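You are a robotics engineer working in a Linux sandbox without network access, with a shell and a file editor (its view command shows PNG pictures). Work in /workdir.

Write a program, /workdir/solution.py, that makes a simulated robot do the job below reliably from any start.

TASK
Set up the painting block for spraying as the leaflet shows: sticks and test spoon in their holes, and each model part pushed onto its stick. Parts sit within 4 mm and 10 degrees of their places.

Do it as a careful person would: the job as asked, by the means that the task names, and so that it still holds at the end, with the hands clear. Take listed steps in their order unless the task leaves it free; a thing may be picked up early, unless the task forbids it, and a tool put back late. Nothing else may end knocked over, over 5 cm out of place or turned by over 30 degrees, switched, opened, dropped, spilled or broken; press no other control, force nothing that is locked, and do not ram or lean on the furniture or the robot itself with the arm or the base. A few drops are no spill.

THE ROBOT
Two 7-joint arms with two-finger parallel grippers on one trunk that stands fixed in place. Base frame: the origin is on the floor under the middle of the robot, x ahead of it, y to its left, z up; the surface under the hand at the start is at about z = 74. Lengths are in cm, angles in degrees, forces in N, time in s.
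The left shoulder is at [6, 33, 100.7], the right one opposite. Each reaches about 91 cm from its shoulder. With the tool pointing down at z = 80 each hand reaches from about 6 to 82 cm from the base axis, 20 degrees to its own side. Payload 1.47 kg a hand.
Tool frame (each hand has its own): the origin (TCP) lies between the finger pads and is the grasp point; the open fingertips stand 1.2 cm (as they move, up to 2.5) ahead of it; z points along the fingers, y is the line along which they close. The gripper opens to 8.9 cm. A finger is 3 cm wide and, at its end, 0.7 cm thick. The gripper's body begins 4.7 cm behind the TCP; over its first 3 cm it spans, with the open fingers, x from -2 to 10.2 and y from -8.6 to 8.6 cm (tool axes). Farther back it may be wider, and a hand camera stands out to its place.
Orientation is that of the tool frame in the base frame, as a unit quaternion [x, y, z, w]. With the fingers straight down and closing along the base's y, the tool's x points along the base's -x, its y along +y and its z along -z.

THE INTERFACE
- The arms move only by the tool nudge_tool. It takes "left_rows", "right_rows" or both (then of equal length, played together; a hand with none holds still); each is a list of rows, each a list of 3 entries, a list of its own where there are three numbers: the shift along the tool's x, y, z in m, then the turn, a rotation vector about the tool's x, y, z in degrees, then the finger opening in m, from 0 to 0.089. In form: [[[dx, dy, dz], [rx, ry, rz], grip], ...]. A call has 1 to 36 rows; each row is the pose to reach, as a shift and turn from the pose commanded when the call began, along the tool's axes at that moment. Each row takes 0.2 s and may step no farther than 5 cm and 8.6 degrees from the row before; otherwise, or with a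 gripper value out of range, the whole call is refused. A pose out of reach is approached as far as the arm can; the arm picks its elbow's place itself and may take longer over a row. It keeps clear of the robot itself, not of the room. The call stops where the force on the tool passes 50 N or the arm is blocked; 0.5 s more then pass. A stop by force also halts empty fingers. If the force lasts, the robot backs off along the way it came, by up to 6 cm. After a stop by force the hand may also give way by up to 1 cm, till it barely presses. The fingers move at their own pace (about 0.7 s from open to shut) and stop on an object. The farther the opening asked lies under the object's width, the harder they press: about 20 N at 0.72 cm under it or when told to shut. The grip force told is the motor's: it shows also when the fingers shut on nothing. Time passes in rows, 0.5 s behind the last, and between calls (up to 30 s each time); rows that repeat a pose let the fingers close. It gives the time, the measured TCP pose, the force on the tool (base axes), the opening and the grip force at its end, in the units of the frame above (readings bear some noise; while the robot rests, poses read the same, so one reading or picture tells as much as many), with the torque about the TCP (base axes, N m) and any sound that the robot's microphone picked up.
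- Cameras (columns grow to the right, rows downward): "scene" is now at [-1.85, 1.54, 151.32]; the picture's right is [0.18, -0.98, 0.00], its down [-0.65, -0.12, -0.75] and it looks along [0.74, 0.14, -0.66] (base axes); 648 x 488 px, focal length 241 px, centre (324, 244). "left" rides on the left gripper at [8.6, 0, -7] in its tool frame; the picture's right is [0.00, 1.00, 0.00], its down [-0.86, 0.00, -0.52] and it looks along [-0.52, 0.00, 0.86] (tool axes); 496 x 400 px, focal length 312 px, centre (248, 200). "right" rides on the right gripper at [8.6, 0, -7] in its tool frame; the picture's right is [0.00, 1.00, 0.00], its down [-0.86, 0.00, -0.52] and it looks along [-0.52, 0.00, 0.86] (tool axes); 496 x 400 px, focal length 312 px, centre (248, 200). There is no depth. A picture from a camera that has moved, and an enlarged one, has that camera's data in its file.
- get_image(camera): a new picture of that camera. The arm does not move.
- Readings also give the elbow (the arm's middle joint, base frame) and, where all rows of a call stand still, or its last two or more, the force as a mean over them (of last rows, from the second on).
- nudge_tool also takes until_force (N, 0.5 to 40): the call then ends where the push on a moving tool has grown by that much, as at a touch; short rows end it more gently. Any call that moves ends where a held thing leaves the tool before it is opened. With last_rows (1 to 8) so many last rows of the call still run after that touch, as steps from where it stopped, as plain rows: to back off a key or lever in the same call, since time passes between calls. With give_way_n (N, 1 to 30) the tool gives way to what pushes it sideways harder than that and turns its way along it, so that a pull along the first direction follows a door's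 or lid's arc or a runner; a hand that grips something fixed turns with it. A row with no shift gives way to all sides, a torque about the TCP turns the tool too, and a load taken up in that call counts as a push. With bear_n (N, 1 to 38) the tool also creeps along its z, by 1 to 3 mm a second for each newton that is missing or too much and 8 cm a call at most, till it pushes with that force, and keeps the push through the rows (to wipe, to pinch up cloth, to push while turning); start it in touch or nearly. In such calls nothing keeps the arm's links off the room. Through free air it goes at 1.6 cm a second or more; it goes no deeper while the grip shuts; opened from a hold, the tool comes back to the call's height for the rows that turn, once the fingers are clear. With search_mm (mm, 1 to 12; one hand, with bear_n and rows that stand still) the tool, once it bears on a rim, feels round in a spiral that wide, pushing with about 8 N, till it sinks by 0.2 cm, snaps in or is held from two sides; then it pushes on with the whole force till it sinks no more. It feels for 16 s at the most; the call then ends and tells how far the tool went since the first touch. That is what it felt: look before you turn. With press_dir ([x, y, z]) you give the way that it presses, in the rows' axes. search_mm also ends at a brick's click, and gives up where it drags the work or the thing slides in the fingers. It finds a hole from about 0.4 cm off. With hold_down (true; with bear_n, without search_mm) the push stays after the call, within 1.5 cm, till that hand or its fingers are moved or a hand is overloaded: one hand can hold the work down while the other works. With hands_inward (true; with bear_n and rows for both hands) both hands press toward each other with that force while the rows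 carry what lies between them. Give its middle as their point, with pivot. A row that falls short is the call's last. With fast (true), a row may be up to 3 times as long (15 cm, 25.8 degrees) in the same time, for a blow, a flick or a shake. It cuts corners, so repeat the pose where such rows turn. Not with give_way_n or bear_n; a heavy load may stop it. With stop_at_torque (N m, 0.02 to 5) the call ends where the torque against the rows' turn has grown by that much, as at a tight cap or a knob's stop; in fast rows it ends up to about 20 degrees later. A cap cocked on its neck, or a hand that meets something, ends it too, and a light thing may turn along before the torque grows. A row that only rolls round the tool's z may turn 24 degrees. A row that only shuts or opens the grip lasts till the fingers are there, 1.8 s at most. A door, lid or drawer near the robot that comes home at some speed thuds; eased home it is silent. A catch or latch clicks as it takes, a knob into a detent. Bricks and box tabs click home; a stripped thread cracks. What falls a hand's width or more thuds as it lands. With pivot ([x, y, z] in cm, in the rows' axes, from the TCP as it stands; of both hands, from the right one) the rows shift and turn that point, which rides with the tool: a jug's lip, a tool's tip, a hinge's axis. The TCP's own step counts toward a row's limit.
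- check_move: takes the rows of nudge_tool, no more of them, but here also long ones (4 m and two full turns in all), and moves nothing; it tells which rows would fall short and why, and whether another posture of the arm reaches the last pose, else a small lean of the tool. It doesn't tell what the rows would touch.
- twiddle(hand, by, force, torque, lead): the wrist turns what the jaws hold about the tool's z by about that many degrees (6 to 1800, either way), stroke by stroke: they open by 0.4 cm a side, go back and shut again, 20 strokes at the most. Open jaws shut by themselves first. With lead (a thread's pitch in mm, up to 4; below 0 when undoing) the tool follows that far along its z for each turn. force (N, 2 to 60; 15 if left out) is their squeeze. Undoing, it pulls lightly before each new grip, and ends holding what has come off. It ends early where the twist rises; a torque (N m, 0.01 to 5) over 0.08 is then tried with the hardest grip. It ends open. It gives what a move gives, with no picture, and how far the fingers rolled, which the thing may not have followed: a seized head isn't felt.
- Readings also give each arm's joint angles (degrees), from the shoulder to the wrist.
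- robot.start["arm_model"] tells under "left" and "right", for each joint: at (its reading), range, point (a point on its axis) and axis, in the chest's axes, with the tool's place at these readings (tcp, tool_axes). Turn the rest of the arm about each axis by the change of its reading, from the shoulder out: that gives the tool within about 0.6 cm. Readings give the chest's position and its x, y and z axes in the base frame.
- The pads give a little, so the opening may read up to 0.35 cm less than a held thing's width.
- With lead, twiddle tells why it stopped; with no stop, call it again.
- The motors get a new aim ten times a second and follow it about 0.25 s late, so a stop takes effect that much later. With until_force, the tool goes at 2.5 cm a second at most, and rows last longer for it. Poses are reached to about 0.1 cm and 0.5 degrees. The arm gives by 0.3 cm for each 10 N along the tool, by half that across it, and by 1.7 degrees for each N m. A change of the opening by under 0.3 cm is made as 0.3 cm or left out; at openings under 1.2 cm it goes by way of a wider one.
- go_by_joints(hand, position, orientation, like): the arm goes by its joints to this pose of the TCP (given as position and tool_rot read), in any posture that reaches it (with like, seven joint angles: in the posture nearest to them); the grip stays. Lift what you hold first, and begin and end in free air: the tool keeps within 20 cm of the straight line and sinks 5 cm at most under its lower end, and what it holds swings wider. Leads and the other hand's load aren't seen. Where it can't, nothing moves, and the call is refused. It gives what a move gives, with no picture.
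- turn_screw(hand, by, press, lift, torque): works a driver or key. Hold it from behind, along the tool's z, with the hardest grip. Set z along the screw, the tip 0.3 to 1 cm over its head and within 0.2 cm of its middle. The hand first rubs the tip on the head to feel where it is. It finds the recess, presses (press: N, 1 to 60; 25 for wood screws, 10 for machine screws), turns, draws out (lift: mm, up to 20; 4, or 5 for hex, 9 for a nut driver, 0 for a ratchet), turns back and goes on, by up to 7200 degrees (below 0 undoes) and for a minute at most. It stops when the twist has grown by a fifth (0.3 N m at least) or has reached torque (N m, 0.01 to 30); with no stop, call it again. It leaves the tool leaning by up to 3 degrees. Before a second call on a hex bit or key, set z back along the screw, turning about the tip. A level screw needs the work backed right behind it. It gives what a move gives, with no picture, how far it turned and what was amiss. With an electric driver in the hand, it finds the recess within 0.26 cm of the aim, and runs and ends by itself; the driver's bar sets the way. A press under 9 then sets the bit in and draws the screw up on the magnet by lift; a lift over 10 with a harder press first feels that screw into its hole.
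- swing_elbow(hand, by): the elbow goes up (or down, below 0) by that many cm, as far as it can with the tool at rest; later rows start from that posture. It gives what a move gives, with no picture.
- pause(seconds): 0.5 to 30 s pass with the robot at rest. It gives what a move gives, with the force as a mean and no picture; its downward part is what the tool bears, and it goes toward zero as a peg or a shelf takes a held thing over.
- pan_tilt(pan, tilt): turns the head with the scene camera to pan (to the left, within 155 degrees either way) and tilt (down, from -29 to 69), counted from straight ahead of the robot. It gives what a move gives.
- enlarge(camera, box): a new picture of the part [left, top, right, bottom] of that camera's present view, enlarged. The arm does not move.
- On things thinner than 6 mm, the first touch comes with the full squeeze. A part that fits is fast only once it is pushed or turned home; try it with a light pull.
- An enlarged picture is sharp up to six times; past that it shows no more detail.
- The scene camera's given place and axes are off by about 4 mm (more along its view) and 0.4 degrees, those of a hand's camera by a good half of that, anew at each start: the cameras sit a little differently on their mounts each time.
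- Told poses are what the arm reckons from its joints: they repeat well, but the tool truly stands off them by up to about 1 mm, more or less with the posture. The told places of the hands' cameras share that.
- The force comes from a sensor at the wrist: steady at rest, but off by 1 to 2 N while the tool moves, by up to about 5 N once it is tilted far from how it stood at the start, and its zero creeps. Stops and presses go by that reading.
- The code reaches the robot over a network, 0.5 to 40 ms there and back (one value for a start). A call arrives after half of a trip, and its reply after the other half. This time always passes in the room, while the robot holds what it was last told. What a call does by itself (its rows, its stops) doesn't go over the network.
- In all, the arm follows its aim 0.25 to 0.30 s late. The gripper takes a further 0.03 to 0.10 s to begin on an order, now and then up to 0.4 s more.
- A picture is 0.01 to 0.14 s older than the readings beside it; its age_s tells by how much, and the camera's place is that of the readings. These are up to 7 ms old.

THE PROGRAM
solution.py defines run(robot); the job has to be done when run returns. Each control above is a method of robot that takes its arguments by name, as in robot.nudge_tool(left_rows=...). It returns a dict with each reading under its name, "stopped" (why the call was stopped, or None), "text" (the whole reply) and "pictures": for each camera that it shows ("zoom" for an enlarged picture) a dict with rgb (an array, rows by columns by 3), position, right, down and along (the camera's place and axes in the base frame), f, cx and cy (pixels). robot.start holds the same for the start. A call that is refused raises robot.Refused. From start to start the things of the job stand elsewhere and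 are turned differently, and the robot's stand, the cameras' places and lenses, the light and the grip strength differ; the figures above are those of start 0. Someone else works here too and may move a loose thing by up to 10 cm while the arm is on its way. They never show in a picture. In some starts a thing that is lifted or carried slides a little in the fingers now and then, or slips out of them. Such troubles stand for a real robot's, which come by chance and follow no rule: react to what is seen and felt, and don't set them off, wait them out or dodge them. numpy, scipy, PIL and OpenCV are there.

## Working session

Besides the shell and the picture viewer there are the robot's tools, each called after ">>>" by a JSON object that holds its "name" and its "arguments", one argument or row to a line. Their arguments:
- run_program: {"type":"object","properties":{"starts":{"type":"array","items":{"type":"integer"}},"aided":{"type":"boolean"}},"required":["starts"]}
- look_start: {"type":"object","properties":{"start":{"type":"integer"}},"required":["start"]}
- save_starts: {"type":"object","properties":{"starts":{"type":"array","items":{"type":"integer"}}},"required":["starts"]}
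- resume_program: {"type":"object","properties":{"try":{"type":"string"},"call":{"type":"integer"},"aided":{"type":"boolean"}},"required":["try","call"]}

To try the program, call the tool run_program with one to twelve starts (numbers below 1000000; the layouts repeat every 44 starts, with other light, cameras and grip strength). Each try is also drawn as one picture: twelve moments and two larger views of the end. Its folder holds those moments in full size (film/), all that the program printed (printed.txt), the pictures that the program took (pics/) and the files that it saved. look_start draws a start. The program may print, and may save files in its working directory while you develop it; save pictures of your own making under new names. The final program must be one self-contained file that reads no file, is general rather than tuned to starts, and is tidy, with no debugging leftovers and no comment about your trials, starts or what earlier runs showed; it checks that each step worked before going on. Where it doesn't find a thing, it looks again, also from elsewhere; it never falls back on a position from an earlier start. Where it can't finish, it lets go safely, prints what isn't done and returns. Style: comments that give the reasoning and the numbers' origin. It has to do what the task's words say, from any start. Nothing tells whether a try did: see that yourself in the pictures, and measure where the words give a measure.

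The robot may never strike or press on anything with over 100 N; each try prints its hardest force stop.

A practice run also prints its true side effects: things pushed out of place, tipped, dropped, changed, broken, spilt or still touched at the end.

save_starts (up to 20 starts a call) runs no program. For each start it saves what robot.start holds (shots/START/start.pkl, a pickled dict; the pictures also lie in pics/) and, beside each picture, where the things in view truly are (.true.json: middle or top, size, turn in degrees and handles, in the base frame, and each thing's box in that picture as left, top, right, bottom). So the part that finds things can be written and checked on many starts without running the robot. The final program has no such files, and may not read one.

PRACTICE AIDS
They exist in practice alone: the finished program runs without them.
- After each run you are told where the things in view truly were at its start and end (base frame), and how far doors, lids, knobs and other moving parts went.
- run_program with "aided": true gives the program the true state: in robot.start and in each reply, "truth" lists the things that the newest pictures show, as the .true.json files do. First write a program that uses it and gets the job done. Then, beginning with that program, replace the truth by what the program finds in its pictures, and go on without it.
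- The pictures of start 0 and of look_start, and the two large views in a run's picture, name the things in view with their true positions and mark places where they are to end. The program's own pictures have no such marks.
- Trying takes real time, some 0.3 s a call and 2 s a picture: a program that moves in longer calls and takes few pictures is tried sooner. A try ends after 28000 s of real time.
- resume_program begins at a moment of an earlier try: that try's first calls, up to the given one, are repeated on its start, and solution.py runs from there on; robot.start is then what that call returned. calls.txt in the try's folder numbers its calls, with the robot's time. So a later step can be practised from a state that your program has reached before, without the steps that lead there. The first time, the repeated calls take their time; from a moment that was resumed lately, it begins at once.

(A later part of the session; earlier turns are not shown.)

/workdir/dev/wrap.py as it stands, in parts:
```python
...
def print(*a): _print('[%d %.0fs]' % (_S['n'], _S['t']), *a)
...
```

View /workdir/runs/026_start20/film.png

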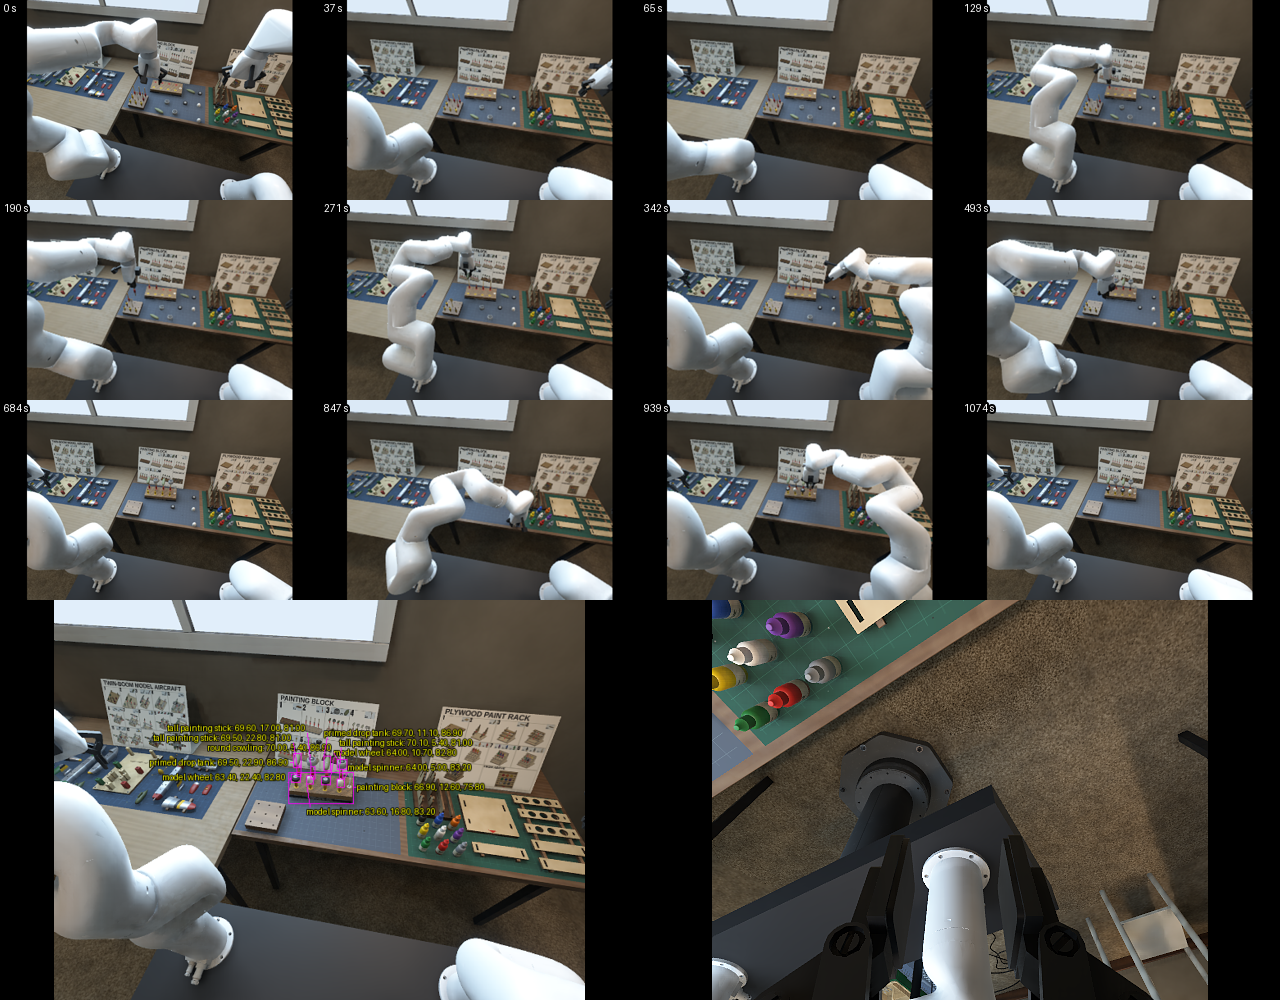

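```bash
cd /workdir; cmp solution.py runs/026_start20/solution.py && echo same; head -30 runs/026_start20/calls.txt | cut -c1-200; wc -l runs/026_start20/calls.txt; python3 -c "
from PIL import Image
print(Image.open('runs/026_start20/film.png').size, Image.open('runs/026_start20/film/11_1074s.png').size)"
```

```text
same
1 3.4 s go_by_joints
2 7.1 s go_by_joints
3 8.2 s pan_tilt
4 8.2 s get_image
5 8.4 s enlarge
6 14.4 s nudge_tool
7 15.6 s go_by_joints
8 15.7 s get_image
9 20.4 s nudge_tool
10 20.4 s get_image
11 25.2 s nudge_tool
12 29.0 s nudge_tool
13 29.0 s get_image
14 36.5 s nudge_tool
15 38.5 s nudge_tool
16 43.3 s nudge_tool
17 44.7 s go_by_joints
18 44.7 s get_image
19 49.5 s nudge_tool
20 49.5 s get_image
21 54.6 s nudge_tool
22 58.0 s nudge_tool
23 58.0 s get_image
24 64.6 s nudge_tool
25 66.1 s go_by_joints
26 67.1 s pan_tilt
27 67.1 s get_image
28 67.2 s enlarge
29 100.3 s nudge_tool
30 101.7 s go_by_joints
599 runs/026_start20/calls.txt
(1280, 1000) (640, 400)
```

```bash
cd /workdir; cat > dev/endmont.py <<'E'
import sys,glob,os,re
from PIL import Image, ImageDraw
run=sys.argv[1]; starts=sys.argv[2:]
rows=[]
for s in starts:
    d=f'/workdir/runs/{run}_start{s}/pics'
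    fs=sorted(glob.glob(d+'/*.png'),key=lambda f:int(os.path.basename(f).split('_')[0]))
    z=[f for f in fs if 'zoom' in f][-1]
    h=[f for f in fs if 'left' in f or 'right' in f][-3:]
    rows.append((s,[z]+h))
W,H=496,400
im=Image.new('RGB',(W*4,H*len(rows)))
dr=ImageDraw.Draw(im)
for r,(s,fs) in enumerate(rows):
    for c,f in enumerate(fs):
        a=Image.open(f).convert('RGB'); a.thumbnail((W,H)); im.paste(a,(c*W,r*H)); dr.text((c*W+4,r*H+4),f'{s} {os.path.basename(f)}',fill=(255,255,0))
im.save('/workdir/dev/endmont.png')
E
python3 dev/endmont.py 026 20 21 22 23
```

```text
(no output)
```

View /workdir/dev/endmont.png

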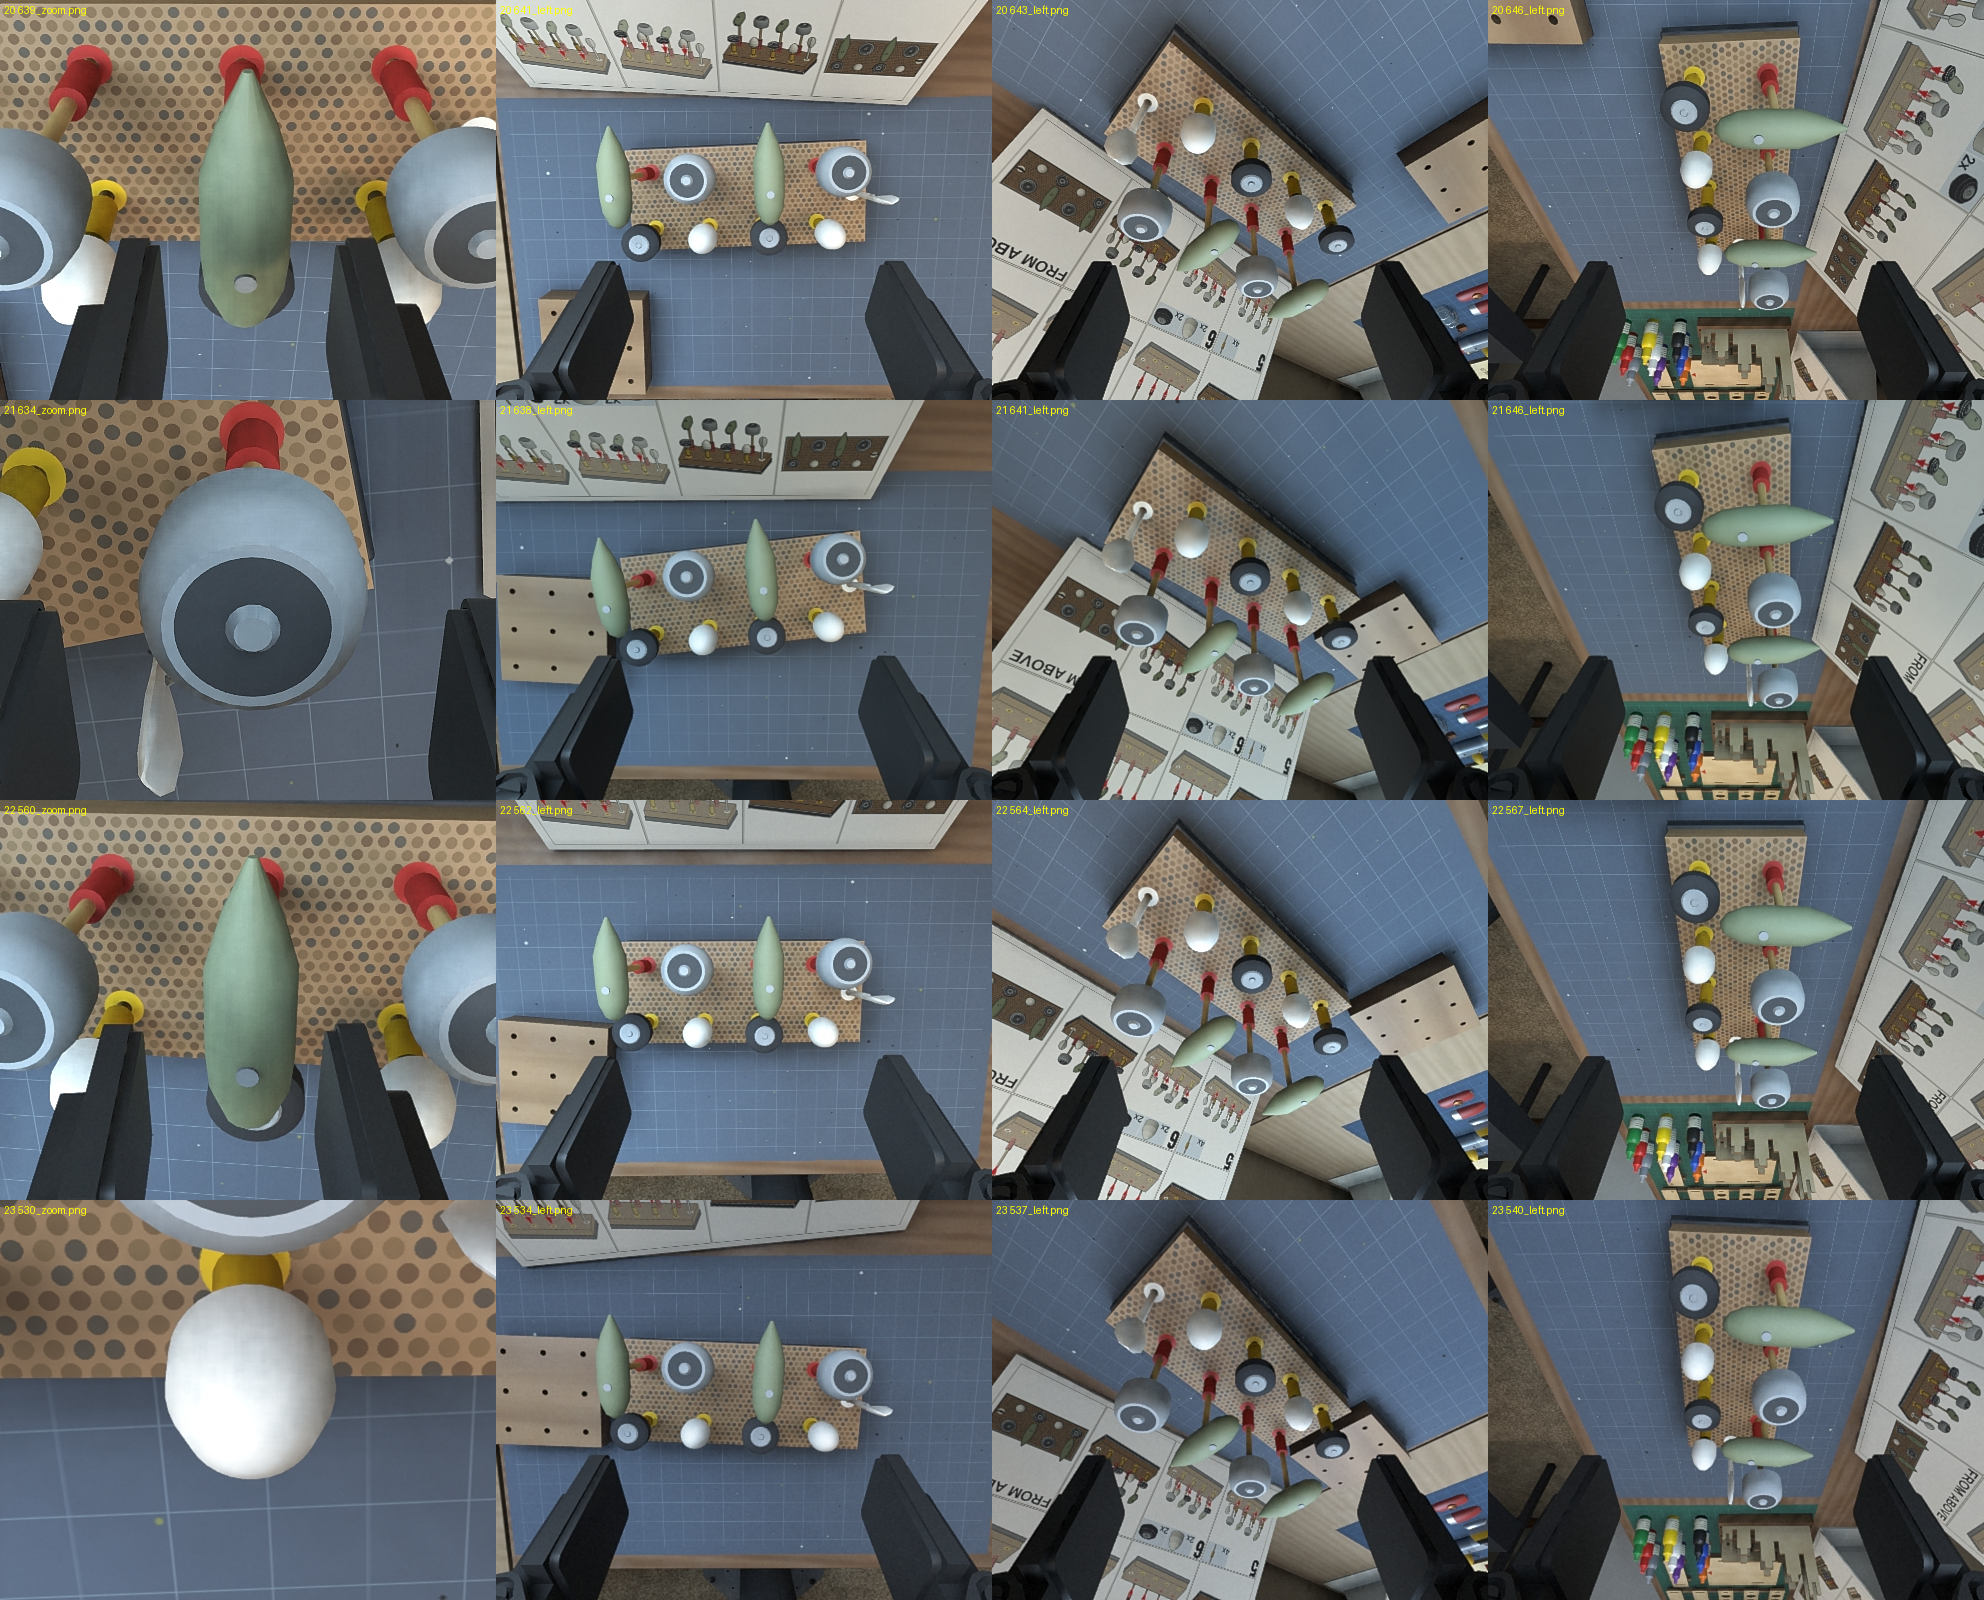

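```bash
cd /workdir; python3 dev/endmont.py 026 24 25 26 27
```

```text
(no output)
```

View /workdir/dev/endmont.png

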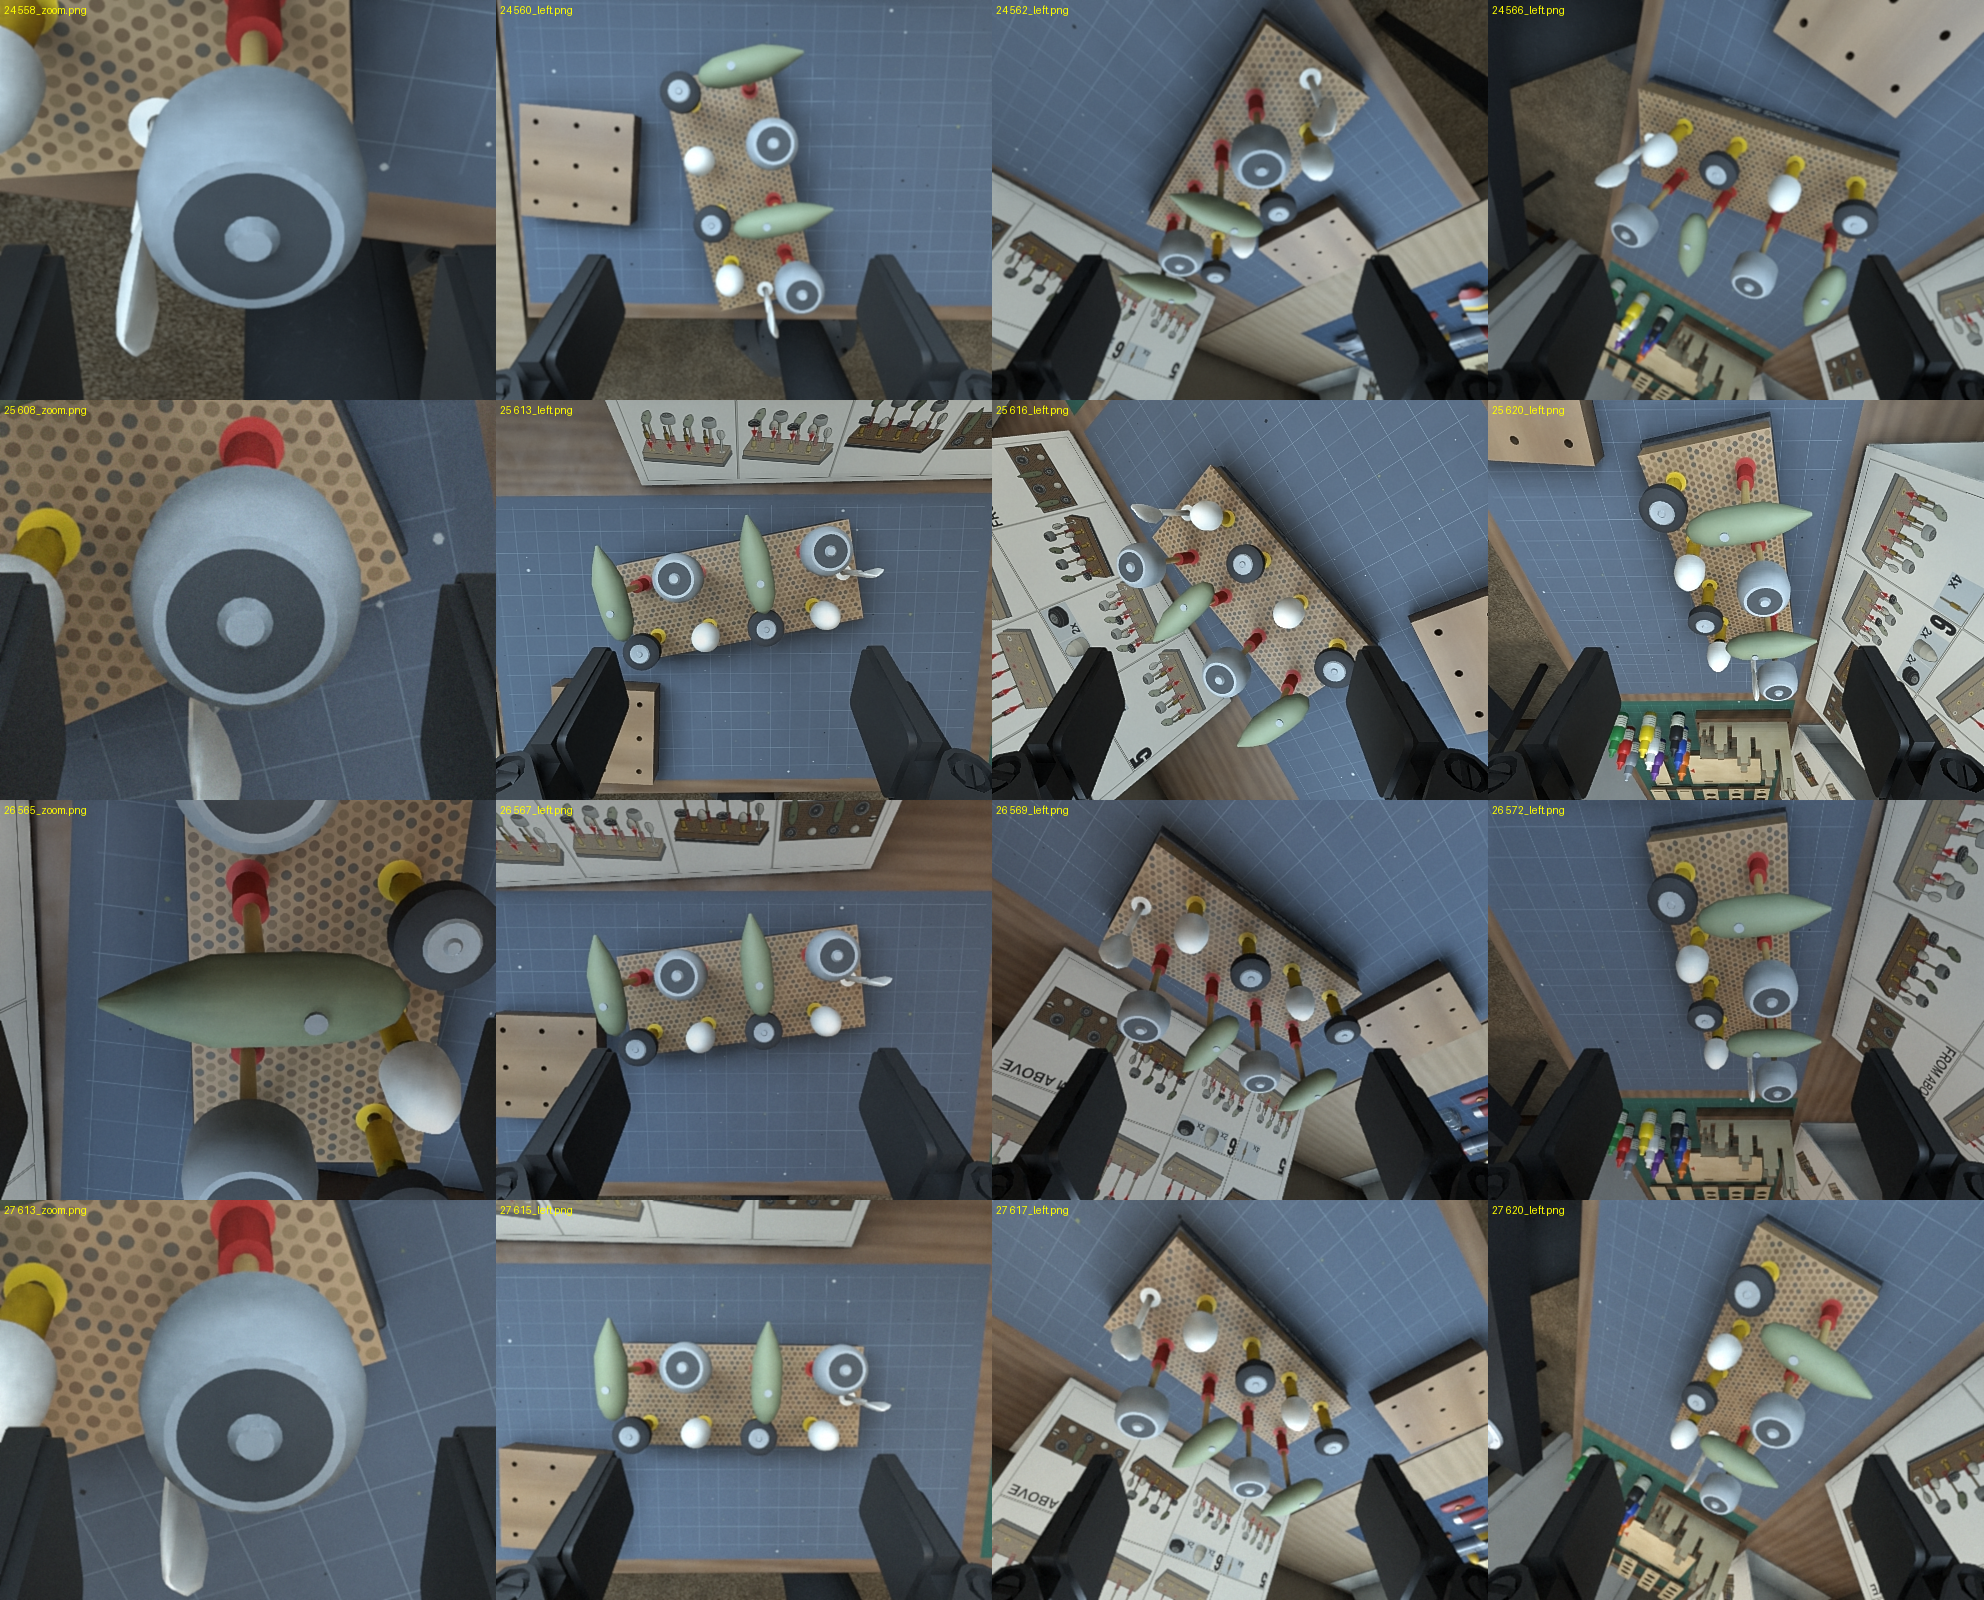

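```bash
cd /workdir; ls runs/026_start20/pics/*.png | xargs -n1 basename | tr '\n' ' '; echo; grep -n "pan_tilt" runs/026_start20/calls.txt; grep -n "not where it should be" solution.py
```

```text
000_left.png 000_right.png 000_scene.png 005_scene.png 006_zoom.png 010_right.png 013_right.png 017_right.png 024_left.png 027_left.png 031_left.png 036_scene.png 037_zoom.png 041_left.png 042_zoom.png 045_zoom.png 053_left.png 054_zoom.png 057_zoom.png 058_zoom.png 068_zoom.png 071_left.png 072_zoom.png 075_zoom.png 082_left.png 083_zoom.png 087_zoom.png 088_zoom.png 097_zoom.png 100_left.png 101_zoom.png 104_zoom.png 111_left.png 112_zoom.png 115_zoom.png 116_zoom.png 126_zoom.png 128_left.png 129_zoom.png 132_zoom.png 139_left.png 140_zoom.png 143_zoom.png 144_zoom.png 153_zoom.png 156_zoom.png 159_zoom.png 165_left.png 166_zoom.png 167_zoom.png 171_zoom.png 172_zoom.png 179_zoom.png 183_zoom.png 186_zoom.png 195_left.png 196_zoom.png 197_zoom.png 200_zoom.png 201_zoom.png 209_zoom.png 213_zoom.png 217_zoom.png 223_right.png 224_zoom.png 225_zoom.png 228_zoom.png 229_zoom.png 237_zoom.png 244_zoom.png 247_zoom.png 254_left.png 255_zoom.png 256_zoom.png 259_zoom.png 260_zoom.png 267_zoom.png 270_left.png 271_zoom.png 274_zoom.png 280_left.png 281_zoom.png 284_zoom.png 285_zoom.png 294_zoom.png 299_left.png 300_zoom.png 303_zoom.png 309_left.png 310_zoom.png 313_zoom.png 314_zoom.png 323_zoom.png 325_left.png 326_zoom.png 329_zoom.png 336_left.png 337_zoom.png 340_zoom.png 341_zoom.png 349_zoom.png 352_left.png 353_zoom.png 356_zoom.png 362_left.png 363_zoom.png 366_zoom.png 367_zoom.png 376_zoom.png 378_left.png 379_zoom.png 382_zoom.png 388_left.png 389_zoom.png 392_zoom.png 393_zoom.png 402_zoom.png 406_zoom.png 409_zoom.png 414_scene.png 415_zoom.png 416_scene.png 417_zoom.png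 420_zoom.png 422_zoom.png 425_zoom.png 429_zoom.png 432_zoom.png 438_left.png 439_zoom.png 440_zoom.png 443_zoom.png 444_zoom.png 450_zoom.png 452_left.png 453_zoom.png 454_zoom.png 458_zoom.png 459_zoom.png 465_zoom.png 467_left.png 468_zoom.png 469_zoom.png 472_zoom.png 473_zoom.png 479_zoom.png 481_left.png 482_zoom.png 483_zoom.png 486_zoom.png 487_zoom.png 494_zoom.png 496_left.png 497_zoom.png 498_zoom.png 501_zoom.png 502_zoom.png 510_zoom.png 514_zoom.png 517_zoom.png 526_left.png 527_zoom.png 528_zoom.png 531_zoom.png 532_zoom.png 540_zoom.png 544_zoom.png 547_zoom.png 555_right.png 556_zoom.png 557_zoom.png 560_zoom.png 561_zoom.png 569_zoom.png 571_zoom.png 574_zoom.png 580_right.png 581_zoom.png 583_zoom.png 586_zoom.png 587_zoom.png 595_zoom.png 599_left.png 601_left.png 604_left.png 607_left.png 608_zoom.png 611_zoom.png 618_zoom.png 620_left.png 622_left.png 625_left.png 627_left.png 628_zoom.png 631_zoom.png 639_zoom.png 641_left.png 643_left.png 646_left.png 
3:3 8.2 s pan_tilt
26:26 67.1 s pan_tilt
1643:            raise Trouble(f'the {thing.kind.name} is not where it should be')
```

```bash
cd /workdir; python3 - <<'E'
from PIL import Image, ImageDraw
fs=['037_zoom','406_zoom','409_zoom','415_zoom','417_zoom','420_zoom','422_zoom','425_zoom']
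W,H=496,400
im=Image.new('RGB',(W*4,H*2)); dr=ImageDraw.Draw(im)
for i,f in enumerate(fs):
    a=Image.open(f'runs/026_start20/pics/{f}.png').convert('RGB'); a.thumbnail((W,H)); im.paste(a,((i%4)*W,(i//4)*H)); dr.text(((i%4)*W+4,(i//4)*H+4),f,fill=(255,255,0))
im.save('dev/m.png')
E
sed -n 1600,1690p solution.py
```

```text
        view = plain.behind(self.screens(fixture))
        level = shift((TABLE - fixture.pose[2, 3]) * Z) @ fixture.pose
        value, pose = refind(view, fixture.solids, level, .8)
        if value > SEEN:
            fixture.move(pose)
        elif in_sight(outline(view, fixture.solids, level)) > .9:
            raise Trouble(f'the {fixture.name} is no longer where it was')
        return plain

    def check_hole(self, arm, slot):
        fixture = slot.fixture
        view = arm.look(self.screens(fixture), apply(fixture.pose, slot.marks[0].middle), 6)
        pose = fit([view], slot.marks, fixture.pose, (.08, .08, 0, 0, 0, 0), reach=.2)
        if score(view, slot.marks, pose) > SEEN:
            fixture.move(pose)

    def measure(self, views, thing, reach=.6):
        """Refines a thing's pose; returns False if the pictures show that it isn't there."""
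        kind, slot = thing.kind, self.slot_of(thing)
        views = [view.behind(self.screens(thing)) for view in views]
        yaws = (-12, -6, 0, 6, 12) if kind.keyed else (0,)
        rise = .05 if len(views) == 1 else .4  # one picture can't tell a rise from a lean
        if slot is None:
            _, pose = refind(views[0], kind.solids, thing.pose, reach, 0 if kind.on_end(thing.pose) else 6)
        elif slot.under is None:
            leans = [(0, 0, 0, a, b, yaw) for a in np.arange(-3, 3.1, .75) for b in np.arange(-3, 3.1, .75)
                     for yaw in yaws if np.hypot(a, b) < 7 / slot.depth]
            prior = upright(*origin(slot.ideal()), yaw_of(thing.pose))
            pose = best_fit(views, kind.solids, prior, (.06, .06, rise, 1.5, 1.5, 8), slot.pivot(), leans)
        else:
            prior = upright(*origin(slot.ideal()), yaw_of(thing.pose))
            moves = [(x, y, 0, 0, 0, yaw) for x in (-.25, 0, .25) for y in (-.25, 0, .25) for yaw in yaws]
            pose = best_fit(views, kind.solids, prior, (.3, .3, rise, 3, 3, 15), shift(origin(prior) + Z), moves)
        sight = sum(in_sight(outline(view, kind.solids, pose)) for view in views)
        seen = sum(score(view, kind.solids, pose) for view in views) > .33 * max(sight, 1)
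        if seen:
            thing.pose = pose
        return seen or sight < .8

    def locate(self, arm, thing, reach=.6):
        """Measures a thing with the hand camera from where the hand is."""
        if not self.measure([arm.look([], thing.middle(), thing.kind.size + 2 * reach + 1)], thing, reach):
            self.forget(thing)
            raise Trouble(f'the {thing.kind.name} is not where it should be')

    def check_grip(self, arm, *earlier):
        """Measures how the held thing sits in the fingers. Mostly that is as it was taken, so only clear
        evidence counts for its having sunk or swung between the pads. Earlier pictures, with other
        backgrounds, keep the background's edges from passing for its own. Returns all the pictures."""
        kind, pose = arm.load.kind, arm.pose @ arm.grip
        view = arm.look(self.screens(), apply(pose, kind.height / 2 * Z), kind.size + 2)
        del view.hiding[1]  # the load itself
        views = [view] + [old.moved(view.pose @ inverse(old.pose)) for old in earlier]
        # In the shade of the fingers white and grey say nothing, and the spoon's bowl is lost.
        solids = [Solid(solid.points, None if solid.tone in ('white', 'grey') else solid.tone) for solid in kind.solids]
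        if kind is SPOON:
            solids[0].tone = 'mask'
        frame = upright(*apply(pose, arm.hold.point), yaw_of(arm.pose @ turn(Z, 90)) - 90)
        spread = np.array((.1, .06, .05, .6, 1.5, 2) if kind in PARTS else (.05, .06, .03, .6, .4, 1))
        kept = fit(views, solids, pose, spread, frame, reach=.15)
        sink, swing = np.diag([0, 0, 1, 0, 6, 0])[[2, 4]]  # 1 cm and 6 degrees; twice that is searched
        moved = [best_fit(views, solids, kept, spread + way, frame, np.outer(steps, way))
                 for way, steps in ((sink, np.linspace(-2, -.2, 13)), (swing, np.linspace(-2, 2, 49)))]
        best = max(moved + [kept], key=lambda pose: evidence(views, solids, pose) + .09 * (pose is kept))
        arm.grip = inverse(arm.pose) @ best
        return views

    def go_over(self, arm, pose, solids, target, hiding):
        """Goes over the work near a pose, to where the hand camera sees most of a target."""
        across = pose[:3, 1] * [1, 1, 0]
        steps = np.array([a * across + b * np.cross(across, Z) for a in (0, -5, 5, -8, 8) for b in (0, -4, 4)])
        poses = shift(steps) @ arm.overhead(pose)
        seen = np.array([outline(arm.camera(pose, hiding), solids, target).seen for pose in poses])
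        cost = arm.effort(poses, arm.width, self.obstacles()) / 30 + length(steps) / 60 - seen
        arm.travel(poses[cost.argmin()], self.obstacles())

    def go_over_mat(self, arm):
        """Goes to where the camera sees the held thing's lower end against the bare mat; against the
        dotted cardboard it hardly shows."""
        pose = arm.overhead(arm.pose)
        camera = arm.camera(pose, [])
        behind = camera.on_plane(camera.project(origin(pose @ arm.grip)), self.mat)
        poses = np.array([arm.overhead(shift(spot - behind) @ pose) for spot in self.free_spots(arm.load) or [behind]])
        arm.travel(poses[arm.effort(poses, arm.width, self.obstacles()).argmin()], self.obstacles())

    def inspect(self):
        """Measures from three sides how everything sits on the block."""
        point = origin(self.block.pose) + 8 * Z
        arm = self.observer(point)
        views = [self.check_fixture(arm, self.block).moved(inverse(self.block.pose)) for _ in self.tour(arm, point)]
        views = [view.moved(self.block.pose) for view in views]
```

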